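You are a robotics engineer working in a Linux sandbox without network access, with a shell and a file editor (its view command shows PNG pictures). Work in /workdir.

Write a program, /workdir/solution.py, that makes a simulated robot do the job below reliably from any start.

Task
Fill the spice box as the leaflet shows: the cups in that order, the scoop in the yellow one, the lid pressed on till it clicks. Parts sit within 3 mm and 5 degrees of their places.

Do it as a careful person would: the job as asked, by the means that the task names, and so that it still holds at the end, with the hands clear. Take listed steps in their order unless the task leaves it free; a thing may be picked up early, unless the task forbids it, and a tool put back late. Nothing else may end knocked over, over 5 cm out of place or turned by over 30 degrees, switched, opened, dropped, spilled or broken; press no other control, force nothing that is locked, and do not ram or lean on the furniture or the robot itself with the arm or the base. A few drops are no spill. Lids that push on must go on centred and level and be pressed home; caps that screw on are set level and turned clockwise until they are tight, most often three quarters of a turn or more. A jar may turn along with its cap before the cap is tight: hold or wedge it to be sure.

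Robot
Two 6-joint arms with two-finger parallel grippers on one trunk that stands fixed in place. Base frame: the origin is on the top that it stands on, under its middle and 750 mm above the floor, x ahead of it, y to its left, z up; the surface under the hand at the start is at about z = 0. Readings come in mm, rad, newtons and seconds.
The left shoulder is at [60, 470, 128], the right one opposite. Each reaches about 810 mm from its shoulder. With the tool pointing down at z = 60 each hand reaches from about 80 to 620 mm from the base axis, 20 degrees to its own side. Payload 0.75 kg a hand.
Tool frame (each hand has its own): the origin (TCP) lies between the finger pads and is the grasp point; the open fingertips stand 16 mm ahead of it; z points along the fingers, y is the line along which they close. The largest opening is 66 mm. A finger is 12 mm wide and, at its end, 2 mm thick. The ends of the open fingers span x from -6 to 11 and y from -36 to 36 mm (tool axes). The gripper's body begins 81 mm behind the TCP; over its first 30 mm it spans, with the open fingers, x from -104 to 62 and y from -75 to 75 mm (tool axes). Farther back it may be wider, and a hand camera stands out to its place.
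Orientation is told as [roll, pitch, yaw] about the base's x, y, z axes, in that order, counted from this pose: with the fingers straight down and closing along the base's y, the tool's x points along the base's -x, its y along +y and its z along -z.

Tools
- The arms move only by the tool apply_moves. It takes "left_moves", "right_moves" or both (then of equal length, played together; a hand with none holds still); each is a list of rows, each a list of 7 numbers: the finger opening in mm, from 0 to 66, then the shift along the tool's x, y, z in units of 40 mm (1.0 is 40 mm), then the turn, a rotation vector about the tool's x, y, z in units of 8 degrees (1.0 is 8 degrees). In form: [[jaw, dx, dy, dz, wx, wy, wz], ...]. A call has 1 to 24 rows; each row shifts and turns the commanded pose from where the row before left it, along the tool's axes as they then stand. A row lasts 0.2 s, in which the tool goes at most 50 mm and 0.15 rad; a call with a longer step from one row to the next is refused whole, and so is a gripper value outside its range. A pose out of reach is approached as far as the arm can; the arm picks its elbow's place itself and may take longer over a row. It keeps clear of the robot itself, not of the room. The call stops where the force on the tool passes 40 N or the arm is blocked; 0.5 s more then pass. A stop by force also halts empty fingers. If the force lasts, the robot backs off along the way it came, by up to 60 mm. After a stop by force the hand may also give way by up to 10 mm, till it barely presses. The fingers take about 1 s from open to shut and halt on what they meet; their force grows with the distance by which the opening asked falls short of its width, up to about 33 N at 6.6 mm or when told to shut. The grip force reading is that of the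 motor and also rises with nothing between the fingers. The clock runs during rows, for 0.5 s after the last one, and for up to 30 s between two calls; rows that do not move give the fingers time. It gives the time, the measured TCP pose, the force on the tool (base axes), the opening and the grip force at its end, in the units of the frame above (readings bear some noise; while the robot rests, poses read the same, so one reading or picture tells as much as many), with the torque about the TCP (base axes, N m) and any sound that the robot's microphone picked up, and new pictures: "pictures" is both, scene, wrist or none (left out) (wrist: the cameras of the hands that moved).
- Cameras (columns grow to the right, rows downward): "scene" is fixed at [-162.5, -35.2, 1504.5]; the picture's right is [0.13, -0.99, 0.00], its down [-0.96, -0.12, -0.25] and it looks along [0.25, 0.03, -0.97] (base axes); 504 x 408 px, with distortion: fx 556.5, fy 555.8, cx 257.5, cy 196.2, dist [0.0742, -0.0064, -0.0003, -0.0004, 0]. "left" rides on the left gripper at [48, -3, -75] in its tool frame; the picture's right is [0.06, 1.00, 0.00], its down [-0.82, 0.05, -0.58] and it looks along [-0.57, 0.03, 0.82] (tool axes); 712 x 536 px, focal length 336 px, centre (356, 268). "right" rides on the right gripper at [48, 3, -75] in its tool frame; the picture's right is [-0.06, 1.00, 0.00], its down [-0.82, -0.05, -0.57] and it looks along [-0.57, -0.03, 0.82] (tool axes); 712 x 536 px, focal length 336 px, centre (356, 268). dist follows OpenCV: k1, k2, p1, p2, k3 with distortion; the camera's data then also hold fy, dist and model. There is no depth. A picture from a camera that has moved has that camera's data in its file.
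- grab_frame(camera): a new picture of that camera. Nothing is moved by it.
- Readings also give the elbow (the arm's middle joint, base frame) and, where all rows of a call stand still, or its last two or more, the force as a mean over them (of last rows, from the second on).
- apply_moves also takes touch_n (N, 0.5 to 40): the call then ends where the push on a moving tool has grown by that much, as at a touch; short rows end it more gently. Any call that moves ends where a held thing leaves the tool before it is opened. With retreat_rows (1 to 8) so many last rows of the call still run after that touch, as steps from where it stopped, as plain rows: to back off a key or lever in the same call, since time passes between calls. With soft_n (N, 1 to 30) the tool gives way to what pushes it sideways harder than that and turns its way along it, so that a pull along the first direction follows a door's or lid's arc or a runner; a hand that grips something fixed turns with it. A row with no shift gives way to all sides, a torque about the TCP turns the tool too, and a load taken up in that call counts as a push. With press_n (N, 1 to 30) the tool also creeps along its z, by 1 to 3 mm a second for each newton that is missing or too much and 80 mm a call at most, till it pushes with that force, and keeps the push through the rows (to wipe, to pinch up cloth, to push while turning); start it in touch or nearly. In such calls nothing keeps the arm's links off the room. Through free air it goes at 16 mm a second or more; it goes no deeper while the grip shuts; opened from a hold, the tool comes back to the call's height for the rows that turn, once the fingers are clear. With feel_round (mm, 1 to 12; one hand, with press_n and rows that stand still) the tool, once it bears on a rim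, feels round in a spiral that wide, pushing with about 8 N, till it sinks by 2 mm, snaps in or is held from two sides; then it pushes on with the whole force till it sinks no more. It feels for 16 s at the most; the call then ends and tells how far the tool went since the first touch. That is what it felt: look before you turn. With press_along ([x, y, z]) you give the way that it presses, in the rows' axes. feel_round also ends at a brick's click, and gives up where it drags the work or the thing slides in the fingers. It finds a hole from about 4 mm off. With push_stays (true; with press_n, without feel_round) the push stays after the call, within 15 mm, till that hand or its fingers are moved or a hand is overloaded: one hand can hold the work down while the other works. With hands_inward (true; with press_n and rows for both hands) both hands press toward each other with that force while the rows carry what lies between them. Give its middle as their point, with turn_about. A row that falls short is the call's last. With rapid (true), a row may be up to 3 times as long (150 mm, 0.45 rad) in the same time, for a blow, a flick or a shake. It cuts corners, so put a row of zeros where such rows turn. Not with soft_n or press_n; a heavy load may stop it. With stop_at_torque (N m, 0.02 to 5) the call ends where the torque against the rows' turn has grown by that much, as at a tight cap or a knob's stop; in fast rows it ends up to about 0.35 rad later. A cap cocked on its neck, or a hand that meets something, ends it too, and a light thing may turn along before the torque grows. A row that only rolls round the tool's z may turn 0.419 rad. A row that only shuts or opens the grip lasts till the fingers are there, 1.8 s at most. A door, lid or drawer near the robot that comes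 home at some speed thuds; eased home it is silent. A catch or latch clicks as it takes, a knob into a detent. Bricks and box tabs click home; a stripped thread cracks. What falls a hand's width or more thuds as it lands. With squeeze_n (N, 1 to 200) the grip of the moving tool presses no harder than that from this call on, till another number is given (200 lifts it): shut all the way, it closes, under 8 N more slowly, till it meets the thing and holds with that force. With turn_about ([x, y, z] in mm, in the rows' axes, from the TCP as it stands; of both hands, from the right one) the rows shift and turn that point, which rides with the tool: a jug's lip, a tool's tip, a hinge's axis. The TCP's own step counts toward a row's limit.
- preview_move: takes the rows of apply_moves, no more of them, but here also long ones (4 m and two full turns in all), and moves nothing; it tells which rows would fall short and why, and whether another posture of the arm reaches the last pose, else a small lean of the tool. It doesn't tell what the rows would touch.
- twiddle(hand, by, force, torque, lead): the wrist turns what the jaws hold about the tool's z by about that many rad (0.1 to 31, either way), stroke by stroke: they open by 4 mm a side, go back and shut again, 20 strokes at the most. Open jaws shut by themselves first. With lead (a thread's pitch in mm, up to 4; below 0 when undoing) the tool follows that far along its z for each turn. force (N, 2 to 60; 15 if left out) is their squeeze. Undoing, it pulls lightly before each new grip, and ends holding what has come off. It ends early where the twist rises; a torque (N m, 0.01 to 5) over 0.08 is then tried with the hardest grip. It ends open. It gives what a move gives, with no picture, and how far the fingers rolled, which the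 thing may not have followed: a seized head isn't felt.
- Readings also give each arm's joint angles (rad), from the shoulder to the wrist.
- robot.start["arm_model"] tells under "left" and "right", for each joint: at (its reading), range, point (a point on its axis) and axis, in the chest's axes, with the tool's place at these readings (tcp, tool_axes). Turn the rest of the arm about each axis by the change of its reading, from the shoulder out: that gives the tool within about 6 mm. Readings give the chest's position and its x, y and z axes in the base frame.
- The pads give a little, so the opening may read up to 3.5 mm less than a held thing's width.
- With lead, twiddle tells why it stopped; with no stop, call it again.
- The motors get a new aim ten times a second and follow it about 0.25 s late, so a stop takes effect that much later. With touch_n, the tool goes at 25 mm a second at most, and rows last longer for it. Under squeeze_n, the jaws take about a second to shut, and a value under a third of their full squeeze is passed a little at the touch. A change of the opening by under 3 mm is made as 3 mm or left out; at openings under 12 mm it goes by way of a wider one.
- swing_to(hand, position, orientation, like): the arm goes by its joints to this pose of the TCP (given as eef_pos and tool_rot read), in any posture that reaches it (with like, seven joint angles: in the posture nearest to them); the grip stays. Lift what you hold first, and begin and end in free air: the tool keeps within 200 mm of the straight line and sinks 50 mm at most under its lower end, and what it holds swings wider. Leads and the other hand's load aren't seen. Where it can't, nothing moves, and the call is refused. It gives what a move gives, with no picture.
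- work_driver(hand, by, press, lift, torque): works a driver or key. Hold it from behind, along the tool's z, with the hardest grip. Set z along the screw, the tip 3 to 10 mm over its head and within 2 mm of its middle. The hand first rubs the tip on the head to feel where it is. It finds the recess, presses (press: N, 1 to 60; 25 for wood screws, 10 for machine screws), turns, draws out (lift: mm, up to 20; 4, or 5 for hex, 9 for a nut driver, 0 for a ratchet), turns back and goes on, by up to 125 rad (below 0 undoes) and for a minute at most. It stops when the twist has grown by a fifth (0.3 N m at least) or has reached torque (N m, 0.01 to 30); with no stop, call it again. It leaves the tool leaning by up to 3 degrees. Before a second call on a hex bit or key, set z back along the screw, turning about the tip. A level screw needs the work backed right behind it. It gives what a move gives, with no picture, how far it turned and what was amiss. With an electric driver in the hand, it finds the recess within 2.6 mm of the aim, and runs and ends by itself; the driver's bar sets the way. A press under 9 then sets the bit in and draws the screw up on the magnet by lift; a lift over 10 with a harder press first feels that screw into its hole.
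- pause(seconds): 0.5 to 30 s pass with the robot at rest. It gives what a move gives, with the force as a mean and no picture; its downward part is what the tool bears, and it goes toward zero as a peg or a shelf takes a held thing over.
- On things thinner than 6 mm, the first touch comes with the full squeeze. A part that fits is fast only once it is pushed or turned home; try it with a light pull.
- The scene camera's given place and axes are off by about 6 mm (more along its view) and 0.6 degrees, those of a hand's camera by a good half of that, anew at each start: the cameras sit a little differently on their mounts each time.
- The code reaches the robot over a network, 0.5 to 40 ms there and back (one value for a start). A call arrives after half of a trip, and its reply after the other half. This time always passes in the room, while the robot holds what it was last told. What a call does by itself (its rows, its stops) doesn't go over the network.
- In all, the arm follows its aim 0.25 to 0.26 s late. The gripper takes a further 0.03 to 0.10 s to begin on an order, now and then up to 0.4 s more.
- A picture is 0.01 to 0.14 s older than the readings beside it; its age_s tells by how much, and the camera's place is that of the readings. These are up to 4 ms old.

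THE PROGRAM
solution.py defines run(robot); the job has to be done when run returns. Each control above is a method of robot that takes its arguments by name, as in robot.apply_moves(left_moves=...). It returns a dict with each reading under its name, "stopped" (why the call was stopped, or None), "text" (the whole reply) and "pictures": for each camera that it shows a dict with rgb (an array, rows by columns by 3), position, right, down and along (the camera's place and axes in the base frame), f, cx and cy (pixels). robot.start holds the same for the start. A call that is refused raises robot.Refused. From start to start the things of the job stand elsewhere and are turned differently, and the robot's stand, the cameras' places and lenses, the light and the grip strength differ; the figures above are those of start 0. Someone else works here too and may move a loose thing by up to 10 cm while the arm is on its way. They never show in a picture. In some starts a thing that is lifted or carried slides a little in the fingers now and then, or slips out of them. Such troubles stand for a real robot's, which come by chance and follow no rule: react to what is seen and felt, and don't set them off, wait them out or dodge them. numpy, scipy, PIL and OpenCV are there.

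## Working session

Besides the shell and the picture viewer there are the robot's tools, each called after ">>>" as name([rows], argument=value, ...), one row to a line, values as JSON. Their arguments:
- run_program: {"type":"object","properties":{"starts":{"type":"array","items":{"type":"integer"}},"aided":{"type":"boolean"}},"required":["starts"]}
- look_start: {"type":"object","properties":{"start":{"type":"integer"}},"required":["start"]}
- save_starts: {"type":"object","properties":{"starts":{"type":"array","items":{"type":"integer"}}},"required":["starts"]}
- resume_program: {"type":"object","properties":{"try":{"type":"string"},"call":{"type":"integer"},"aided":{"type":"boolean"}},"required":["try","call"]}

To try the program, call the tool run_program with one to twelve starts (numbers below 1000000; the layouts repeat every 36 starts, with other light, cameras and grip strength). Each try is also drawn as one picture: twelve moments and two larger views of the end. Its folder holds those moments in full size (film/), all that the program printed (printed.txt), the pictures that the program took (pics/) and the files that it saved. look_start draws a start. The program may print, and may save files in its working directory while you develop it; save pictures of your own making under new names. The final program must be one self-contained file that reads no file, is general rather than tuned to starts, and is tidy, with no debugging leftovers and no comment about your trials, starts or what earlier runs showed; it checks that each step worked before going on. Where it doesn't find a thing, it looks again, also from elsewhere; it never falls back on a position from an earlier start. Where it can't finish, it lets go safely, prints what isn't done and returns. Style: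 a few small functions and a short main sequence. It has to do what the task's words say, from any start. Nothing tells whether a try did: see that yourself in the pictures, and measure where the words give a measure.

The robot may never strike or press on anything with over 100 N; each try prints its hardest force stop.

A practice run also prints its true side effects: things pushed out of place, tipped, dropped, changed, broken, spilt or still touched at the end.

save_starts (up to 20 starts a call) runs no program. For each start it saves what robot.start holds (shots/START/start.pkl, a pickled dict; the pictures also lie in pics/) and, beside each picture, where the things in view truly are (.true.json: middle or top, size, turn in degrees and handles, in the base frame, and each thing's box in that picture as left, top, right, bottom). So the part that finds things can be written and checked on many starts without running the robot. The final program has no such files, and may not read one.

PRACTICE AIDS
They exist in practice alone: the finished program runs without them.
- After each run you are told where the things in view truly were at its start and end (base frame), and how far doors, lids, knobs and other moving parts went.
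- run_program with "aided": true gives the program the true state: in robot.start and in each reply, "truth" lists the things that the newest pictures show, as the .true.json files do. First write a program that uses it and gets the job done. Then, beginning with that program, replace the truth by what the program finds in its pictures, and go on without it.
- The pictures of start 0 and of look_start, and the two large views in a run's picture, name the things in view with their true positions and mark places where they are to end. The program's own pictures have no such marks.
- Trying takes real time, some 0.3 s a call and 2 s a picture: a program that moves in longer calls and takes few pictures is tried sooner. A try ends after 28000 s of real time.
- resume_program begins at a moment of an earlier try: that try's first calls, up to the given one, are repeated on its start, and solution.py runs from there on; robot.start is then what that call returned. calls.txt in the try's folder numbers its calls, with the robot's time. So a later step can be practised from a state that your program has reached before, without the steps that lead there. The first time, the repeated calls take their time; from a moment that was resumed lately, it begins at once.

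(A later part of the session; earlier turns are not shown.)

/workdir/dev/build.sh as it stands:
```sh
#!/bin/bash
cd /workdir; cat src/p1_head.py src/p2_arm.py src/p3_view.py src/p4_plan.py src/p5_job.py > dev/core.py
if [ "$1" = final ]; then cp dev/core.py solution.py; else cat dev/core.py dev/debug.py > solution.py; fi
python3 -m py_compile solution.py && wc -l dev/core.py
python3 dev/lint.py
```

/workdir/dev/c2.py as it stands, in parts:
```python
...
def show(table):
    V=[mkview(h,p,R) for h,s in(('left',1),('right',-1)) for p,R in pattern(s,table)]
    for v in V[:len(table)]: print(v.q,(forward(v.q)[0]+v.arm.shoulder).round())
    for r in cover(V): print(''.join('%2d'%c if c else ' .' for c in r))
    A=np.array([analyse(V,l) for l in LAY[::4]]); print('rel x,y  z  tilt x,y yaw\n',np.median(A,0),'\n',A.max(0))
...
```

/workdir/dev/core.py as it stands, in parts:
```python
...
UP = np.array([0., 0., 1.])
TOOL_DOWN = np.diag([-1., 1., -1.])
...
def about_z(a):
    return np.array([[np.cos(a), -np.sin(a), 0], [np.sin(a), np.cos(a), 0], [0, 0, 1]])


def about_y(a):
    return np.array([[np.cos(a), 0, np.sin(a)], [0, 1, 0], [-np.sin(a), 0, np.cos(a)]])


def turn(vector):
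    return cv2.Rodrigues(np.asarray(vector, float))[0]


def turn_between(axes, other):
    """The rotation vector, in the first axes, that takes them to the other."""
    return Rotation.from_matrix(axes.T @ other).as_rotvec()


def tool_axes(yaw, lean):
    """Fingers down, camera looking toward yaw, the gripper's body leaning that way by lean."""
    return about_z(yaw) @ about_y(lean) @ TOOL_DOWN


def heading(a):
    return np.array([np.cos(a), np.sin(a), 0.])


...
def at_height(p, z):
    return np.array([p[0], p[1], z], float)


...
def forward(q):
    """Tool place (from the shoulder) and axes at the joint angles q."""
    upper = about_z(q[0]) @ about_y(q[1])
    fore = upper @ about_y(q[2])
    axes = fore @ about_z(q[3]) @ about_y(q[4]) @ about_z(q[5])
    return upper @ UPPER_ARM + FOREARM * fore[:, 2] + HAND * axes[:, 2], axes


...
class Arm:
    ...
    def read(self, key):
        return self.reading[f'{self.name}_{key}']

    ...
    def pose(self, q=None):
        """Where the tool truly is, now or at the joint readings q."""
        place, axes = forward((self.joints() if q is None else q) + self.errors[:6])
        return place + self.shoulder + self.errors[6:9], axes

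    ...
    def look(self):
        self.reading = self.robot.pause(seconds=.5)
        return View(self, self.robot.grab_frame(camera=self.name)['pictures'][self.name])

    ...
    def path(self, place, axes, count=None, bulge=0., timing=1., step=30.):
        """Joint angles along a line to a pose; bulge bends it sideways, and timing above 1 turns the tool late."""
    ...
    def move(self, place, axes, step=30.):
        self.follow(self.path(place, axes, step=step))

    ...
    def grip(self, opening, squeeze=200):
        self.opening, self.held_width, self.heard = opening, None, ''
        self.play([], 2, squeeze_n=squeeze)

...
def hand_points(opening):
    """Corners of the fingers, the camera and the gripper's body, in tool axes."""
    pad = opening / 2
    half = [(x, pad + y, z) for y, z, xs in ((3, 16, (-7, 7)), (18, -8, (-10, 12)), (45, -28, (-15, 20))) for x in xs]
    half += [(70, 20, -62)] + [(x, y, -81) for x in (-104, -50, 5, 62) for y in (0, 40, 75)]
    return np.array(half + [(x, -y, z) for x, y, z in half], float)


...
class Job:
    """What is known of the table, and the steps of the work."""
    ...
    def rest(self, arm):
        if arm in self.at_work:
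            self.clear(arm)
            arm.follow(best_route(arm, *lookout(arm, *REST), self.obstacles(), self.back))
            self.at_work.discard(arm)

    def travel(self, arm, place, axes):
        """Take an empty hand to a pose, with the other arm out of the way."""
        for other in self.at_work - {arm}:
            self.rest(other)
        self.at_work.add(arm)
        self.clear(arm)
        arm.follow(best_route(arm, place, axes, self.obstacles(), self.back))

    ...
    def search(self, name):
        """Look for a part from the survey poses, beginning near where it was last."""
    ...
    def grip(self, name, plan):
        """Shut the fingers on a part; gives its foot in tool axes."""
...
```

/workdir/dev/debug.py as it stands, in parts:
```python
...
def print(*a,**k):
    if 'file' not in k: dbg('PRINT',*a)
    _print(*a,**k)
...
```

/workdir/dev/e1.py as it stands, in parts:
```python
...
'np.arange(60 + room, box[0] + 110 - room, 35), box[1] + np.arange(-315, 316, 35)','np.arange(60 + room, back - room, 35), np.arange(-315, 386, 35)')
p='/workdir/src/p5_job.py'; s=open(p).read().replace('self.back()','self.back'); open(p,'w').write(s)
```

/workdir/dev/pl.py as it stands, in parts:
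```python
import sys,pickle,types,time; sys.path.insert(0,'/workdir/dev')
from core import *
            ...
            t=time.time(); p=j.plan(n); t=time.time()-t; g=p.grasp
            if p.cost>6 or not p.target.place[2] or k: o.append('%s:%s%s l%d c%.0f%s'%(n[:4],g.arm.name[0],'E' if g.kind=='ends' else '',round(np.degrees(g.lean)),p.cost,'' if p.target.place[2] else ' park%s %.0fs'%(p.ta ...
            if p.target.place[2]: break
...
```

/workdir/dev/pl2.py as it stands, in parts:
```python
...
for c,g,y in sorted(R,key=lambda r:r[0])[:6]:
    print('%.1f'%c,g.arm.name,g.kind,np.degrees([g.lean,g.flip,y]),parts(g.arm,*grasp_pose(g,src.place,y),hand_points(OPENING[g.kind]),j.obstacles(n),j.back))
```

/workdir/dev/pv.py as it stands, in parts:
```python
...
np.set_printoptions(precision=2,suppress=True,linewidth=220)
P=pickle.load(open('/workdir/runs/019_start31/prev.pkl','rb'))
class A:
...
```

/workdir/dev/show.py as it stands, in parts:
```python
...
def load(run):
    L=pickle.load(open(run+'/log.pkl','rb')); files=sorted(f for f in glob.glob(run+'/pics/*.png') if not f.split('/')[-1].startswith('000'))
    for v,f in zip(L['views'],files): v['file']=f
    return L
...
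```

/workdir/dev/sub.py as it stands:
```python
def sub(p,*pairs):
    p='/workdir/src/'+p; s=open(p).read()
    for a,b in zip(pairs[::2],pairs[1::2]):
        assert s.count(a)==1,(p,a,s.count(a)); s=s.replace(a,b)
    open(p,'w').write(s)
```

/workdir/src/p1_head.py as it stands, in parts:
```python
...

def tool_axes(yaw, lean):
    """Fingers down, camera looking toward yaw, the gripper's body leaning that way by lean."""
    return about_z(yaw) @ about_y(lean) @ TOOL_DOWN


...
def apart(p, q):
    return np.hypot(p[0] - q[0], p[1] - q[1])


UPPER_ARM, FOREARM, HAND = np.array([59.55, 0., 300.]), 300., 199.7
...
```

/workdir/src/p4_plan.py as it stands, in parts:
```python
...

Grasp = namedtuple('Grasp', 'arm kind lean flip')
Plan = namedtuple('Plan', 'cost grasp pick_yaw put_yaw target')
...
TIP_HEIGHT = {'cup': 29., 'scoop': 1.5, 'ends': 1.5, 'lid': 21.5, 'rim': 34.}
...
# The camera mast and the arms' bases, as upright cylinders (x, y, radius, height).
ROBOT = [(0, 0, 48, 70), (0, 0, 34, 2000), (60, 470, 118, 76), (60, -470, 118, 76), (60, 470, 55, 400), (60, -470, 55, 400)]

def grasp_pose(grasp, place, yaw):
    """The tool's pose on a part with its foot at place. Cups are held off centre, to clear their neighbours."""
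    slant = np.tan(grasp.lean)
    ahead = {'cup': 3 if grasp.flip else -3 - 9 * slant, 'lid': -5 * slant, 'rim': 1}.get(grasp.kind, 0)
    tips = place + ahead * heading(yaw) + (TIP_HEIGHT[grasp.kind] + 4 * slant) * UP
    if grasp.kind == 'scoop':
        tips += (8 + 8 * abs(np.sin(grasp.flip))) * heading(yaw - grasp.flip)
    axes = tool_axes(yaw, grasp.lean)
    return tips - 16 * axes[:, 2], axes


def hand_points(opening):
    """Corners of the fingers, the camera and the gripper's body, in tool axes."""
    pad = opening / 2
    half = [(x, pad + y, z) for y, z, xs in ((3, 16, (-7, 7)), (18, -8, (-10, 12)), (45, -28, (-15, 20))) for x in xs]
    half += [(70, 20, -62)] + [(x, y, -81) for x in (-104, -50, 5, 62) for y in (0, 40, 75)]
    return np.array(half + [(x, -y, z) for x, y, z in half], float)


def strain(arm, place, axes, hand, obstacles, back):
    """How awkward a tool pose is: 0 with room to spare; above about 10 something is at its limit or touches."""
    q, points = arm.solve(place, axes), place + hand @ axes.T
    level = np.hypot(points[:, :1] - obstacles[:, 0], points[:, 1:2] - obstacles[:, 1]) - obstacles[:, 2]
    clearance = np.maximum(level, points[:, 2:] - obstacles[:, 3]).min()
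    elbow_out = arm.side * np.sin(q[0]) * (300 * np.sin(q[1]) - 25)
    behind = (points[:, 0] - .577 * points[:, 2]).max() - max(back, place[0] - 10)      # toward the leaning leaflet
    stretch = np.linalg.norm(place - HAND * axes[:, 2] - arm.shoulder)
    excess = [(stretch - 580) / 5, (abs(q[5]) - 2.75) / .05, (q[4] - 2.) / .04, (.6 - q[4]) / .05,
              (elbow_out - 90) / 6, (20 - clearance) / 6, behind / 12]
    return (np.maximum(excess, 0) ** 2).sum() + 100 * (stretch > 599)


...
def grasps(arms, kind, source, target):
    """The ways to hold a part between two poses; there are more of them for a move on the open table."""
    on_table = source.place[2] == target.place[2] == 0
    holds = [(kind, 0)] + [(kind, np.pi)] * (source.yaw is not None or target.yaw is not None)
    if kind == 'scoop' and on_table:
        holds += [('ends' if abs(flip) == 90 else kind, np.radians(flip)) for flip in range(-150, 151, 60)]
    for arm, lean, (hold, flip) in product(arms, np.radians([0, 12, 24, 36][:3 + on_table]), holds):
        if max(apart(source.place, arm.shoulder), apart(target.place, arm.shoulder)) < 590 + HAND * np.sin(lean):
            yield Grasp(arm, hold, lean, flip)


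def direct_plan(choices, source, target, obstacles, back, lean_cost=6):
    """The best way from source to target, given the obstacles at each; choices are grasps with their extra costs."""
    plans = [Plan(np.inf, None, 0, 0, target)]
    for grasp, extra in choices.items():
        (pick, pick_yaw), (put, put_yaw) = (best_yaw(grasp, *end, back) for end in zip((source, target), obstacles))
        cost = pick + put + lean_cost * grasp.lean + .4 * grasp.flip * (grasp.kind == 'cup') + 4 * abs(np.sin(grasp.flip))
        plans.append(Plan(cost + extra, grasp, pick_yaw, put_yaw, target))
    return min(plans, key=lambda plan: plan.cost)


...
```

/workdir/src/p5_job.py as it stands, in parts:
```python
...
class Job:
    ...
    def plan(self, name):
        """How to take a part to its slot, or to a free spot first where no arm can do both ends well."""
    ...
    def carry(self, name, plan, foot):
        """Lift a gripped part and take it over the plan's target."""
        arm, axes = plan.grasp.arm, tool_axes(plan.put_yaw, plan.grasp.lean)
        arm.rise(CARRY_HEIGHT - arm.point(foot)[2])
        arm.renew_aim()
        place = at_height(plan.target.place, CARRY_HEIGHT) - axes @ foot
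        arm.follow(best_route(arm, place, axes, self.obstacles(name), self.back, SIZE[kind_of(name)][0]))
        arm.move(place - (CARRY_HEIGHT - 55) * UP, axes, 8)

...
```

View /workdir/pics/show.png

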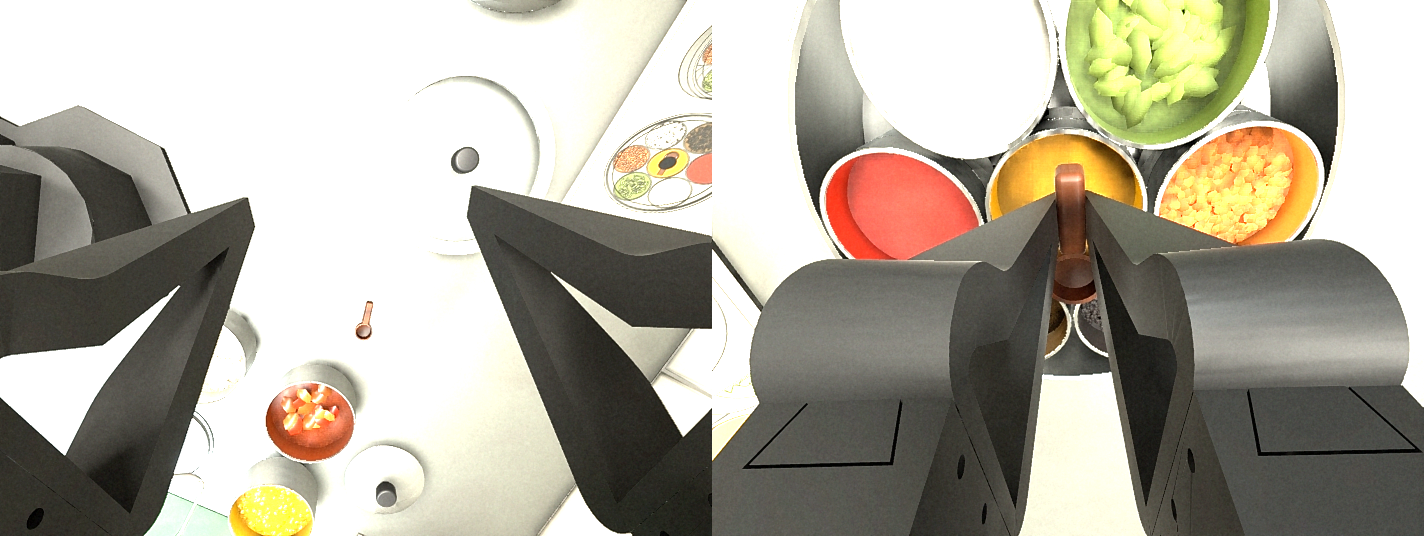

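```bash
cd /workdir; cat dev/core.py > solution.py; cat >> solution.py <<'E'


def run(robot):
    import pickle
    job = Job(robot); L, R = job.arms; out = []
    job.travel(R, np.array([300., -200., 270.]), tool_axes(np.radians(70), 0))
    R.move(np.array([300., -130., 255.]), tool_axes(np.radians(90), np.radians(-45)))
    L.move(np.array([300., 60., 230.]), tool_axes(np.radians(-45), 0))
    for yaw, gap in ((0, 66), (-90, 66), (-90, 24), (-135, 24), (-180, 24), (-45, 24)):
        L.move(np.array([300., 60., 230.]), tool_axes(np.radians(yaw), 0))
        L.grip(gap)
        v = R.look(); L.reading = R.reading
        out.append(dict(rgb=v.rgb, place=v.place, axes=v.axes, f=v.f, middle=v.middle, tool=L.pose(), gap=gap, yaw=yaw))
    pickle.dump(out, open('hand.pkl', 'wb'))
E
```

```text
(no output)
```

>>> run_program(starts=[49], aided=true)

```text
start 49: the program ran to its end; ended at 50 s after 31 calls; force stops 0; side effects: none; picture: runs/023_start49/film.png
truly, at the start (base frame, mm): turmeric cup middle [160.0, -202.0, 20.0], turned 150.0 degrees; chilli cup middle [349.0, 259.0, 20.0], turned -141.0 degrees; salt cup middle [186.0, -295.0, 20.0], turned 109.0 degrees; cardamom cup middle [155.0, -7.0, 20.0], turned 56.0 degrees; lentil cup middle [476.0, 257.0, 20.0], turned 76.0 degrees; mustard cup middle [188.0, 331.0, 20.0], turned -82.0 degrees; cumin cup middle [162.0, 123.0, 20.0], turned -42.0 degrees; spice scoop middle [191.0, -457.0, 5.0], turned -20.0 degrees; spice box lid middle [342.0, -279.0, 18.0], turned -97.0 degrees; spice box middle [310.0, -25.0, 23.0], turned -90.0 degrees; spice box leaflet middle [584.0, -25.0, 133.0], turned -90.0 degrees; stew tin middle [361.0, -550.0, 23.0], turned -90.0 degrees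; rice tin middle [231.0, -540.0, 23.0], turned -90.0 degrees; pan lid middle [570.0, 435.0, 106.0], turned -94.0 degrees
truly, at the end (base frame, mm): turmeric cup middle [160.0, -202.0, 20.0], turned 150.0 degrees; chilli cup middle [349.0, 259.0, 20.0], turned -141.0 degrees; salt cup middle [186.0, -295.0, 20.0], turned 109.0 degrees; cardamom cup middle [155.0, -7.0, 20.0], turned 56.0 degrees; lentil cup middle [476.0, 257.0, 20.0], turned 76.0 degrees; mustard cup middle [188.0, 331.0, 20.0], turned -82.0 degrees; cumin cup middle [162.0, 123.0, 20.0], turned -42.0 degrees; spice scoop middle [191.0, -457.0, 5.0], turned -20.0 degrees; spice box lid middle [342.0, -279.0, 18.0], turned -97.0 degrees; spice box middle [310.0, -25.0, 23.0], turned -90.0 degrees; spice box leaflet middle [584.0, -25.0, 133.0], turned -90.0 degrees
```

```bash
cd /workdir; cat > dev/hand.py <<'E'
import sys,pickle; sys.path.insert(0,'/workdir/dev')
from core import *
H=pickle.load(open('/workdir/runs/023_start49/hand.pkl','rb')); ims=[]
for h in [H[i] for i in(0,1,2,4)]:
    place,axes=h['tool']; eye=(h['place']-place)@axes
    # redraw in the tool plane that faces the camera
    k=0 if abs(eye[1])>abs(eye[0]) else 1
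    a,z=np.meshgrid(np.arange(-130,130,.5),np.arange(-170,30,.5)); P=np.zeros(a.shape+(3,)); P[...,k]=a; P[...,2]=z
    l=(place+P@axes.T-h['place'])@h['axes']; px=(l[...,:2]/l[...,2:]*h['f']+h['middle']).astype(np.float32)
    im=cv2.convertScaleAbs(cv2.remap(h['rgb'][:,:,::-1].copy(),px,None,cv2.INTER_CUBIC),alpha=1.8)
    for t in range(-120,130,20): cv2.line(im,(2*(t+130),0),(2*(t+130),400),(0,0,255) if t==0 else (200,160,0),1) if t%40==0 else None; cv2.putText(im,str(t),(2*(t+130)-10,395),0,.35,(0,0,200))
    for t in range(-160,30,20): cv2.line(im,(0,2*(t+170)),(12,2*(t+170)),(0,0,255),1); cv2.putText(im,str(t),(12,2*(t+170)+4),0,.35,(0,0,200))
    cv2.putText(im,'%s gap %d eye %s'%('xy'[k],h['gap'],eye.round()),(60,15),0,.5,(0,0,255)); ims.append(im)
cv2.imwrite('/workdir/pics/show.png',cv2.resize(np.vstack([np.hstack(ims[:2]),np.hstack(ims[2:])]),None,fx=1.4,fy=1.4))
E
python3 dev/hand.py
```

```text
(no output)
```

View /workdir/pics/show.png

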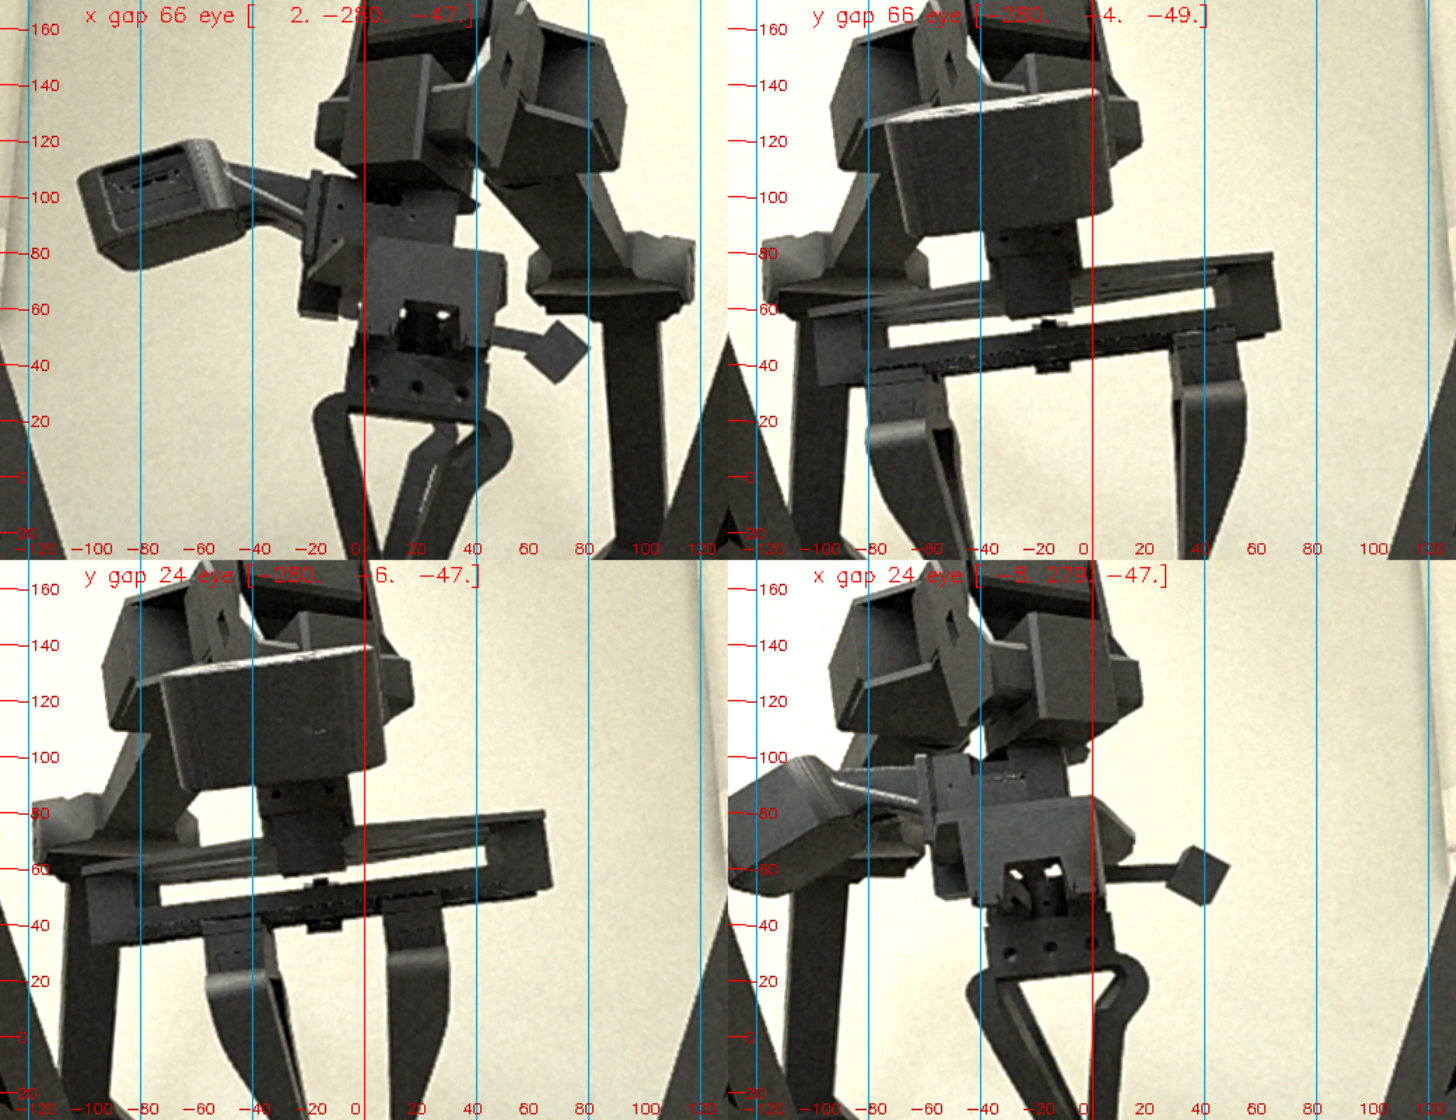

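```bash
cd /workdir; cat > dev/kp.py <<'E'
import sys,pickle,re; sys.path.insert(0,'/workdir/dev')
from core import *
from scipy.optimize import differential_evolution
D=pickle.load(open('/workdir/runs/019_start31/prev.pkl','rb'))
import collections
print(collections.Counter(re.sub(r'[-\d.]+','#',d[3])[:170] for d in D).most_common(8))
E
python3 dev/kp.py
```

```text
[("right hand would fall short: row # (row #: the arm would meet the robot's body; short by # mm and # rad; no clear posture reaches the last pose from here)", 243), ('every row is in reach', 217), ("right hand would fall short: row # (row #: the arm would meet the robot's body; short by # mm and # rad; no clear posture reaches the last pose from here; it does with th", 146), ("right hand would fall short: row #, # (row #: the arm would meet the robot's body; short by # mm and # rad; no clear posture reaches the last pose from here)", 47), ('right hand would fall short: row #, # (row #: joint # at its end (# is at the shoulder); short by # mm and # rad; no clear posture reaches the last pose from here; it doe', 11), ("right hand would fall short: row # (row #: the arm would meet the robot's body; short by # mm and # rad; another posture of the arm reaches the last pose)", 8), ('right hand would fall short: row #, # (row #: joint # at its end (# is at the shoulder); short by # mm and # rad; another posture of the arm reaches the last pose)', 5), ("right hand would fall short: row #, # (row #: the arm would meet the robot's body; short by # mm and # rad; no clear posture reaches the last pose from here; it does with", 2)]
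```

```bash
cd /workdir; cat > dev/kp.py <<'E'
import sys,pickle,re; sys.path.insert(0,'/workdir/dev')
from core import *
from scipy.optimize import differential_evolution
np.set_printoptions(precision=1,suppress=True,linewidth=200)
D=[d for d in pickle.load(open('/workdir/runs/019_start31/prev.pkl','rb')) if 'joint' not in d[3] and 'REF' not in d[3]]
bad=np.array(['body' in d[3] for d in D]); print(len(D),bad.sum())
def new(opening):
    pad=opening/2
    half=[(x,pad+y,z) for y,z,xs in((3,16,(-7,8)),(11,-4,(-15,16)),(19,-24,(-23,24)),(22,-42,(-30,31))) for x in xs]
    half+=[(x,y,-75) for x in(-25,25) for y in(50,76)]+[(62,12,-75),(48,12,-61),(-50,28,-100),(-90,28,-95),(-108,28,-125)]
    return np.array(half+[(x,-y,z) for x,y,z in half],float)
for name,hand in(('old',hand_points(24)),('new24',new(24)),('new66',new(66))):
    P=[]
    for tips,yaw,lean,_ in D:
        R=tool_axes(yaw,lean); P.append(tips-16*R[:,2]+hand@R.T-[60,-470,0])
    P=np.array(P); r=np.hypot(P[...,0],P[...,1]); sq=np.maximum(abs(P[...,0]),abs(P[...,1]))
    for shape,rr in(('round',r),('square',sq)):
        def cl(x): return np.minimum(np.maximum(rr-x[0],P[...,2]-x[1]),np.maximum(rr-x[2],P[...,2]-x[3])).min(1)
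        f=lambda x:np.logaddexp(0,np.where(bad,1,-1)*cl(x)/2).clip(0,4).sum()
        o=differential_evolution(f,[(60,160),(0,100),(30,130),(60,400)],seed=0,maxiter=60,tol=1e-3); c=cl(o.x)
        print(name,shape,o.x,'loss %.0f'%o.fun,'wrong',((c<0)!=bad).sum(),'bad but clear',np.sort(c[bad])[-6:],'ok but in',np.sort(c[~bad])[:6])
E
python3 dev/kp.py
```

```text
663 446
old round [117.7  75.1  37.4 297.5] loss 94 wrong 39 bad but clear [3.4 3.8 3.8 3.9 4.7 5.7] ok but in [-10.4  -8.   -7.   -5.9  -5.5  -5.2]
old square [ 98.9  76.8  37.3 115.1] loss 148 wrong 59 bad but clear [ 9.2 10.2 10.2 11.6 14.  16. ] ok but in [-14.1 -13.6  -9.6  -7.8  -6.5  -6.5]
new24 round [118.8  76.5  96.  122.7] loss 118 wrong 49 bad but clear [3.6 3.9 3.9 3.9 7.4 7.8] ok but in [-22.3 -20.4 -18.5 -15.3 -13.7 -13.4]
new24 square [108.7  34.4  86.2 122.4] loss 159 wrong 56 bad but clear [ 3.1  4.4  5.5  8.6  9.  10.2] ok but in [-23.6 -18.5 -15.3 -14.9 -14.8 -14.5]
new66 round [113.4  74.8  47.5 334.2] loss 74 wrong 32 bad but clear [2.  2.8 3.  3.3 3.7 4.1] ok but in [-9.1 -9.  -7.2 -6.2 -5.6 -5.5]
new66 square [ 95.6  89.7  48.2 226.7] loss 132 wrong 52 bad but clear [6.4 6.9 7.4 7.5 8.8 9.9] ok but in [-10.9 -10.7 -10.7  -9.6  -8.3  -7.8]
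```

```bash
cd /workdir; cat dev/core.py > solution.py; cat >> solution.py <<'E'


def run(robot):
    import pickle
    job = Job(robot); arm = job.arms[1]
    job.rest(job.arms[0])
    out = []
    job.travel(arm, np.array([260., -400., 200.]), tool_axes(np.radians(20), 0))
    def row(gap, p, R, p1, R1):
        return [gap, *((p1 - p) @ R / 40), *(np.degrees(turn_between(R, R1)) / 8)]
    for gap, count in ((66., 150), (24., 700)):
        arm.grip(gap)
        p0, R0 = forward(arm.aim); p0 = p0 + arm.shoulder
        rng = np.random.default_rng(1)
        for k in range(count):
            bearing = np.radians(rng.uniform(-10, 95))
            tips = at_height(arm.shoulder, 2.) + rng.uniform(110, 165) * heading(bearing)
            yaw = bearing + rng.uniform(-2., 2.); lean = np.radians(rng.choice([0, 12, 24, 36])); roll = np.radians(rng.choice([0, 0, -15, 15]))
            R = about_z(yaw) @ turn([roll, 0, 0]) @ about_y(lean) @ TOOL_DOWN; p = tips - 16 * R[:, 2]
            pm = p + 100 * UP
            rows = [row(gap, p0, R0, p0, R), row(gap, p0, R, pm, R), row(gap, pm, R, p, R)]
            try:
                r = robot.preview_move(right_moves=np.array(rows).tolist()); out.append((gap, p, R, r['text']))
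            except robot.Refused as e:
                out.append((gap, p, R, 'REFUSED ' + str(e)))
    pickle.dump(out, open('prev.pkl', 'wb'))
E
```

```text
(no output)
```

>>> run_program(starts=[49], aided=true)

```text
start 49: the program ran to its end; ended at 43 s after 856 calls; force stops 0; side effects: none; picture: runs/024_start49/film.png
truly, at the start (base frame, mm): turmeric cup middle [160.0, -202.0, 20.0], turned 150.0 degrees; chilli cup middle [349.0, 259.0, 20.0], turned -141.0 degrees; salt cup middle [186.0, -295.0, 20.0], turned 109.0 degrees; cardamom cup middle [155.0, -7.0, 20.0], turned 56.0 degrees; lentil cup middle [476.0, 257.0, 20.0], turned 76.0 degrees; mustard cup middle [188.0, 331.0, 20.0], turned -82.0 degrees; cumin cup middle [162.0, 123.0, 20.0], turned -42.0 degrees; spice scoop middle [191.0, -457.0, 5.0], turned -20.0 degrees; spice box lid middle [342.0, -279.0, 18.0], turned -97.0 degrees; spice box middle [310.0, -25.0, 23.0], turned -90.0 degrees; spice box leaflet middle [584.0, -25.0, 133.0], turned -90.0 degrees; stew tin middle [361.0, -550.0, 23.0], turned -90.0 degrees; rice tin middle [231.0, -540.0, 23.0], turned -90.0 degrees; pan lid middle [570.0, 435.0, 106.0], turned -94.0 degrees
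truly, at the end (base frame, mm): turmeric cup middle [160.0, -202.0, 20.0], turned 150.0 degrees; chilli cup middle [349.0, 259.0, 20.0], turned -141.0 degrees; salt cup middle [186.0, -295.0, 20.0], turned 109.0 degrees; cardamom cup middle [155.0, -7.0, 20.0], turned 56.0 degrees; lentil cup middle [476.0, 257.0, 20.0], turned 76.0 degrees; mustard cup middle [188.0, 331.0, 20.0], turned -82.0 degrees; cumin cup middle [162.0, 123.0, 20.0], turned -42.0 degrees; spice scoop middle [191.0, -457.0, 5.0], turned -20.0 degrees; spice box lid middle [342.0, -279.0, 18.0], turned -97.0 degrees; rice tin middle [231.0, -540.0, 23.0], turned -90.0 degrees; pan lid middle [570.0, 435.0, 106.0], turned -94.0 degrees; stew tin middle [361.0, -550.0, 23.0], turned -90.0 degrees; clear tub middle [570.0, 435.0, 50.0], turned -94.0 degrees; tiffin carrier middle [237.0, -680.0, 70.0], turned -90.0 degrees; dal tin middle [376.0, -680.0, 23.0], turned -90.0 degrees; tiffin lid middle [483.0, -605.0, 18.0], turned -90.0 degrees
```

```bash
cd /workdir; cat > dev/kp2.py <<'E'
import sys,pickle,re; sys.path.insert(0,'/workdir/dev')
from core import *
from scipy.optimize import differential_evolution
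np.set_printoptions(precision=1,suppress=True,linewidth=200)
A=pickle.load(open('/workdir/runs/024_start49/prev.pkl','rb'))
def short(t):
    m=re.search(r'short by ([\d.]+) mm',t); return float(m.group(1)) if m else 0.
if __name__=='__main__':
  print([(short(a[3]),short(b[3])) for a,b in zip(A[:150],A[150:300])][:60])
D=[d for d in A[150:] if 'joint' not in d[3] and 'REF' not in d[3]]
bad=np.array(['body' in d[3] for d in D])
def new(opening):
    pad=opening/2
    half=[(x,pad+y,z) for y,z,xs in((3,16,(-7,8)),(11,-4,(-15,16)),(19,-24,(-23,24)),(22,-42,(-30,31))) for x in xs]
    half+=[(x,y,-75) for x in(-25,25) for y in(50,76)]+[(62,12,-75),(48,12,-61),(-50,28,-100),(-90,28,-95),(-108,28,-125)]
    return np.array(half+[(x,-y,z) for x,y,z in half],float)
if __name__=='__main__':
 print(len(D),bad.sum())
 for name,hand in(('old',hand_points(24)),('new24',new(24)),('new66',new(66))):
    P=np.array([p+hand@R.T-[60,-470,0] for g,p,R,_ in D]); r=np.hypot(P[...,0],P[...,1])
    octa=np.max([P[...,:2]@heading(a)[:2] for a in np.arange(8)*np.pi/4+np.pi/8],0)
    for shape,rr in(('round',r),('octa',octa)):
        def cl(x): return np.minimum(np.maximum(rr-x[0],P[...,2]-x[1]),np.maximum(rr-x[2],P[...,2]-x[3])).min(1)
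        f=lambda x:np.logaddexp(0,np.where(bad,1,-1)*cl(x)/2).clip(0,4).sum()
        o=differential_evolution(f,[(60,160),(0,100),(30,130),(60,400)],seed=0,maxiter=60,tol=1e-3); c=cl(o.x)
        print(name,shape,o.x,'loss %.0f'%o.fun,'wrong',((c<0)!=bad).sum(),'bad but clear',np.sort(c[bad])[-6:],'ok but in',np.sort(c[~bad])[:6])
E
python3 dev/kp2.py
```

```text
[(73.0, 35.0), (82.0, 67.0), (93.0, 84.0), (54.0, 28.0), (85.0, 47.0), (58.0, 62.0), (0.0, 0.0), (0.0, 0.0), (0.0, 0.0), (0.0, 0.0), (0.0, 0.0), (0.0, 0.0), (0.0, 0.0), (47.0, 0.0), (55.0, 0.0), (95.0, 90.0), (79.0, 0.0), (32.0, 0.0), (0.0, 0.0), (0.0, 0.0), (86.0, 75.0), (88.0, 88.0), (85.0, 82.0), (87.0, 86.0), (26.0, 0.0), (93.0, 74.0), (0.0, 0.0), (91.0, 88.0), (0.0, 0.0), (83.0, 19.0), (0.0, 0.0), (83.0, 82.0), (75.0, 73.0), (0.0, 0.0), (0.0, 0.0), (85.0, 45.0), (0.0, 0.0), (84.0, 84.0), (0.0, 0.0), (94.0, 76.0), (0.0, 0.0), (93.0, 85.0), (0.0, 0.0), (74.0, 0.0), (85.0, 63.0), (95.0, 65.0), (85.0, 78.0), (84.0, 53.0), (74.0, 39.0), (84.0, 67.0), (91.0, 80.0), (0.0, 0.0), (99.0, 82.0), (0.0, 0.0), (96.0, 90.0), (0.0, 0.0), (56.0, 0.0), (74.0, 80.0), (0.0, 0.0), (62.0, 25.0)]
699 440
old round [113.2  45.4  75.5 102.9] loss 100 wrong 43 bad but clear [3.1 3.8 3.8 3.8 4.  4. ] ok but in [-7.9 -6.7 -6.5 -4.6 -4.6 -4.3]
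old octa [109.4  46.3  73.4 102.1] loss 106 wrong 53 bad but clear [3.1 3.3 3.6 4.1 4.2 4.4] ok but in [-5.8 -5.3 -5.3 -5.  -4.6 -4.5]
new24 round [112.6  66.7  82.1 368.8] loss 115 wrong 52 bad but clear [ 5.   5.1  5.4  5.4  5.6 14.5] ok but in [-9.3 -8.7 -7.5 -6.9 -5.7 -5. ]
new24 octa [108.8  67.6  80.1 220.6] loss 120 wrong 56 bad but clear [ 5.2  5.6  5.8  6.   8.7 11.7] ok but in [-10.7 -10.5  -9.5  -5.7  -5.2  -5. ]
new66 round [117.3   3.8  96.9  89.9] loss 117 wrong 44 bad but clear [3.1 3.3 3.5 3.5 4.7 4.7] ok but in [-11.3  -7.9  -6.9  -6.6  -6.6  -6. ]
new66 octa [ 96.4  91.7  77.4 184.1] loss 157 wrong 60 bad but clear [ 7.7  8.1  8.5  8.7  9.2 10.7] ok but in [-13.1 -11.2  -9.   -8.7  -7.5  -7.1]
```

```bash
cd /workdir; cat > dev/kp3.py <<'E'
from kp2 import *
def dense(opening):
    half = [(x * np.interp(-z, (-16, 42), (7, 30)), opening / 2 + np.interp(-z, (-16, 30), (3, 22)), z)
            for z in range(16, -45, -10) for x in (-1, 0, 1)]
    half += [(x, y, -75) for x in (-25, 25) for y in (50, 76)] + [(62, 12, -75), (48, 12, -61), (-50, 28, -100), (-104, 28, -100)]
    return np.array(half + [(x, -y, z) for x, y, z in half], float)
B=[(66.,tips-16*tool_axes(y,l)[:,2],tool_axes(y,l),t) for tips,y,l,t in pickle.load(open('/workdir/runs/019_start31/prev.pkl','rb'))]
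D=[d for d in A+B if 'joint' not in d[3] and 'REF' not in d[3]]; bad=np.array(['body' in d[3] for d in D]); print(len(D),bad.sum())
P=np.array([p+dense(g)@R.T-[60,-470,0] for g,p,R,_ in D]); r=np.hypot(P[...,0],P[...,1])
def cl(x): return np.minimum(np.maximum(r-x[0],P[...,2]-x[1]),np.maximum(r-x[2],P[...,2]-x[3])).min(1)
f=lambda x:np.logaddexp(0,np.where(bad,1,-1)*cl(x)/2).clip(0,4).sum()
o=differential_evolution(f,[(60,160),(0,100),(30,130),(60,400)],seed=0,maxiter=40,tol=1e-3)
for x in(o.x,[118,76,55,400],[113,70,55,400],[113,70,70,400],[113,70,80,400],[110,70,60,400]):
    c=cl(x); print(np.array(x),'loss %.0f'%f(x),'wrong',((c<0)!=bad).sum(),'bad but clear',np.sort(c[bad])[-6:],'ok but in',np.sort(c[~bad])[:6])
c=cl([113,70,55,400])
for lo in range(-16,14,2): k=(c>=lo)&(c<lo+2); print(lo,k.sum(),'%.2f'%bad[k].mean() if k.any() else '')
E
cd dev; python3 kp3.py
```

```text
1512 990
[112.6  75.3  96.7  90.9] loss 204 wrong 92 bad but clear [ 4.5  4.7  5.4  6.2 10.1 10.2] ok but in [-8.7 -8.4 -8.1 -7.6 -6.9 -6.1]
[118  76  55 400] loss 294 wrong 110 bad but clear [1.1 1.6 1.7 1.7 3.6 8.5] ok but in [-14.1 -13.8 -13.5 -13.  -11.5 -11.3]
[113  70  55 400] loss 240 wrong 102 bad but clear [ 6.1  6.6  6.7  6.7  8.6 13.5] ok but in [-9.1 -8.5 -8.  -8.  -6.5 -6.3]
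[113  70  70 400] loss 247 wrong 106 bad but clear [ 6.1  6.6  6.7  6.7  8.6 13.5] ok but in [-13.5  -9.1  -8.5  -8.   -8.   -6.5]
[113  70  80 400] loss 229 wrong 99 bad but clear [ 4.7  4.7  4.9  5.   5.  13.5] ok but in [-23.5 -13.5 -11.8 -10.4  -9.3  -9.1]
[110  70  60 400] loss 303 wrong 133 bad but clear [ 9.1  9.6  9.7  9.7 11.6 16.5] ok but in [-6.1 -5.8 -5.5 -5.  -3.5 -3.5]
-16 28 1.00
-14 46 1.00
-12 53 1.00
-10 45 0.96
-8 53 0.87
-6 38 0.79
-4 57 0.82
-2 43 0.67
0 44 0.55
2 37 0.41
4 53 0.30
6 29 0.14
8 42 0.02
10 26 0.00
12 27 0.04
```

```bash
cd /workdir/dev && cat > /tmp/e2.py <<'E'
import sys; sys.path.insert(0,'/workdir/dev')
from sub import sub
sub('p1_head.py',
'''def tool_axes(yaw, lean):
    """Fingers down, camera looking toward yaw, the gripper's body leaning that way by lean."""
    return about_z(yaw) @ about_y(lean) @ TOOL_DOWN
''','''def tool_axes(yaw, lean, roll=0.):
    """Fingers down, camera looking toward yaw, the gripper's body leaning that way by lean and sideways by roll."""
    return about_z(yaw) @ turn([roll, 0, 0]) @ about_y(lean) @ TOOL_DOWN
''')
sub('p4_plan.py',
"'arm kind lean flip')","'arm kind flip lean roll')",
"ROBOT = [(0, 0, 48, 70), (0, 0, 34, 2000), (60, 470, 118, 76), (60, -470, 118, 76), (60, 470, 55, 400), (60, -470, 55, 400)]",
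"ROBOT = [(0, 0, 48, 70), (0, 0, 34, 2000), (60, 470, 114, 76), (60, -470, 114, 76), (60, 470, 65, 400), (60, -470, 65, 400)]",
"(TIP_HEIGHT[grasp.kind] + 4 * slant) * UP","(TIP_HEIGHT[grasp.kind] + 4 * slant + 6 * abs(grasp.roll)) * UP",
"    axes = tool_axes(yaw, grasp.lean)\n","    axes = tool_axes(yaw, grasp.lean, grasp.roll)\n",
'''def hand_points(opening):
    """Corners of the fingers, the camera and the gripper's body, in tool axes."""
    pad = opening / 2
    half = [(x, pad + y, z) for y, z, xs in ((3, 16, (-7, 7)), (18, -8, (-10, 12)), (45, -28, (-15, 20))) for x in xs]
    half += [(70, 20, -62)] + [(x, y, -81) for x in (-104, -50, 5, 62) for y in (0, 40, 75)]
''','''def hand_points(opening):
    """Points on the outside of the fingers, their rail, the camera and the gripper's body, in tool axes."""
    half = [(side * np.interp(-z, (-16, 42), (7, 30)), opening / 2 + np.interp(-z, (-16, 30), (3, 22)), z)
            for z in range(16, -45, -10) for side in (-1, 0, 1)]
    half += [*product((-25, 25), (50, 76), [-75]), (64, 12, -75), (48, 12, -61), *product((-50, -104), [30], [-90])]
''',
"(20 - clearance) / 6, behind / 12]","(20 - clearance) / 6, (4 - clearance) / 2, behind / 12]",
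'''    holds = [(kind, 0)] + [(kind, np.pi)] * (source.yaw is not None or target.yaw is not None)
    if kind == 'scoop' and on_table:
        holds += [('ends' if abs(flip) == 90 else kind, np.radians(flip)) for flip in range(-150, 151, 60)]
    for arm, lean, (hold, flip) in product(arms, np.radians([0, 12, 24, 36][:3 + on_table]), holds):
        if max(apart(source.place, arm.shoulder), apart(target.place, arm.shoulder)) < 590 + HAND * np.sin(lean):
            yield Grasp(arm, hold, lean, flip)
''','''    holds = [(kind, 0, 0)] + [(kind, 180, 0)] * (source.yaw is not None or target.yaw is not None)
    if kind == 'scoop' and on_table:
        holds = [*product([kind], (0, 180, 30, -30, 150, -150), (0, 15, -15)), ('ends', 90, 0), ('ends', -90, 0)]
    for arm, lean, (hold, flip, roll) in product(arms, np.radians([0, 12, 24, 36][:3 + on_table]), holds):
        if max(apart(source.place, arm.shoulder), apart(target.place, arm.shoulder)) < 590 + HAND * np.sin(lean):
            yield Grasp(arm, hold, np.radians(flip), lean, np.radians(roll))
''',
'''        cost = pick + put + lean_cost * grasp.lean + .4 * grasp.flip * (grasp.kind == 'cup') + 4 * abs(np.sin(grasp.flip))
        plans.append(Plan(cost + extra, grasp,''','''        extra += .4 * grasp.flip * (grasp.kind == 'cup') + 4 * abs(np.sin(grasp.flip)) + 15 * abs(grasp.roll)
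        plans.append(Plan(pick + put + lean_cost * grasp.lean + extra, grasp,''')
s=open('/workdir/src/p5_job.py').read()
print(s.count("tool_axes(plan.put_yaw, plan.grasp.lean)"))
s=s.replace("tool_axes(plan.put_yaw, plan.grasp.lean)","put_axes(plan)")
open('/workdir/src/p5_job.py','w').write(s)
sub('p4_plan.py','''def hand_points(opening):''','''def put_axes(plan):
    return tool_axes(plan.put_yaw, plan.grasp.lean, plan.grasp.roll)


def hand_points(opening):''')
E
python3 /tmp/e2.py; cd /workdir; dev/build.sh; cd dev; sed -i "s/np.degrees(\[g.lean,g.flip,y\])/np.degrees([g.lean,g.flip,g.roll,y])/; s/\[:6\]/[:9]/" pl2.py; sed -i "s/'E' if g.kind=='ends' else ''/('E' if g.kind=='ends' else '')+(' R' if g.roll else '')+(' f%d'%round(np.degrees(g.flip)) if n=='scoop' else '')/" pl.py;  python3 pl2.py 13 scoop; timeout 550 python3 pl.py | grep ':'
```

```text
3
1153 dev/core.py
[ 191. -457.    0.] -20.0 bearing from right base 5.667285678239132
1.1 right scoop [ 24.  30. -15.  10.] cl 14 [  0.  -31.5 -24. ]/[ 231. -540.   48.   46.] q5 0.33 q4 1.14 behind -118 str 242
1.3 right scoop [ 36.  30. -15.  10.] cl 13 [  0.  -31.5 -24. ]/[ 231. -540.   48.   46.] q5 0.29 q4 1.28 behind -92 str 274
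4.6 right scoop [ 12.  30. -15.  10.] cl 7 [ 48.  12. -61.]/[  60. -470.  114.   76.] q5 0.40 q4 1.00 behind -148 str 206
7.6 right scoop [12. 30.  0. 10.] cl 4 [  0.  -31.5 -24. ]/[ 231. -540.   48.   46.] q5 -0.07 q4 0.96 behind -140 str 206
8.3 right scoop [24. 30.  0. 10.] cl 3 [  0. -34. -34.]/[ 231. -540.   48.   46.] q5 -0.05 q4 1.11 behind -111 str 241
8.4 right scoop [36. 30.  0. 10.] cl 3 [  0. -34. -34.]/[ 231. -540.   48.   46.] q5 -0.04 q4 1.26 behind -86 str 274
8.7 right scoop [ 12.   0. -15. -20.] cl 3 [-22.9 -31.5 -24. ]/[ 231. -540.   48.   46.] q5 0.68 q4 1.04 behind -133 str 220
13.0 right scoop [ 12. -30. -15. -50.] cl 1 [-22.9 -31.5 -24. ]/[ 231. -540.   48.   46.] q5 0.94 q4 1.05 behind -144 str 228
18.1 right scoop [ 0. 30.  0. 10.] cl -1 [ 30.  34. -44.]/[  60. -470.  114.   76.] q5 -0.11 q4 0.81 behind -173 str 168
5 salt:r l36 c4 park[123, -210] 2s | salt:r l0 c0
8 turm:r l36 c4 park[193, -210] 2s | turm:r l0 c0 | lent:l l36 c4 park[158, 175] 8s | lent:l l0 c0 | scoo:r f0 l24 c9
9 lent:l l24 c3 park[368, 140] 7s | lent:l l0 c0
11 scoo:r f180 l0 c3 park[188, -35] 6s | scoo:l f0 l0 c0
13 scoo:r R f30 l24 c10 park[118, -210] 3s | scoo:r f180 l0 c0
18 scoo:r f0 l12 c6
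19 scoo:r f180 l12 c11
22 lent:l l36 c4 park[158, 210] 4s | lent:l l0 c0
24 scoo:r f180 l12 c8
28 turm:r l36 c4 park[193, -210] 2s | turm:r l0 c0
29 salt:r l36 c7 park[158, -210] 2s | salt:r l0 c0
31 chil:l l24 c9 | scoo:rE f90 l36 c9 park[83, -210] 5s | scoo:r f180 l0 c0
32 salt:r l0 c0 park[158, -70] 8s | salt:l l0 c1
33 salt:r l36 c5 park[88, -70] 8s | salt:l l0 c1 | lent:l l0 c7
```

```bash
cd /workdir; (timeout 500 python3 dev/mock.py 13 1 0 2>&1 | tail -5) & (timeout 500 python3 dev/mock.py 31 2 0.1 2>&1 | tail -5); wait; dev/build.sh; awk 'length>130' dev/core.py
```

```text
mock 13 t 521 worst 0.9
mock 31 t 503 worst 0.6
1153 dev/core.py
```

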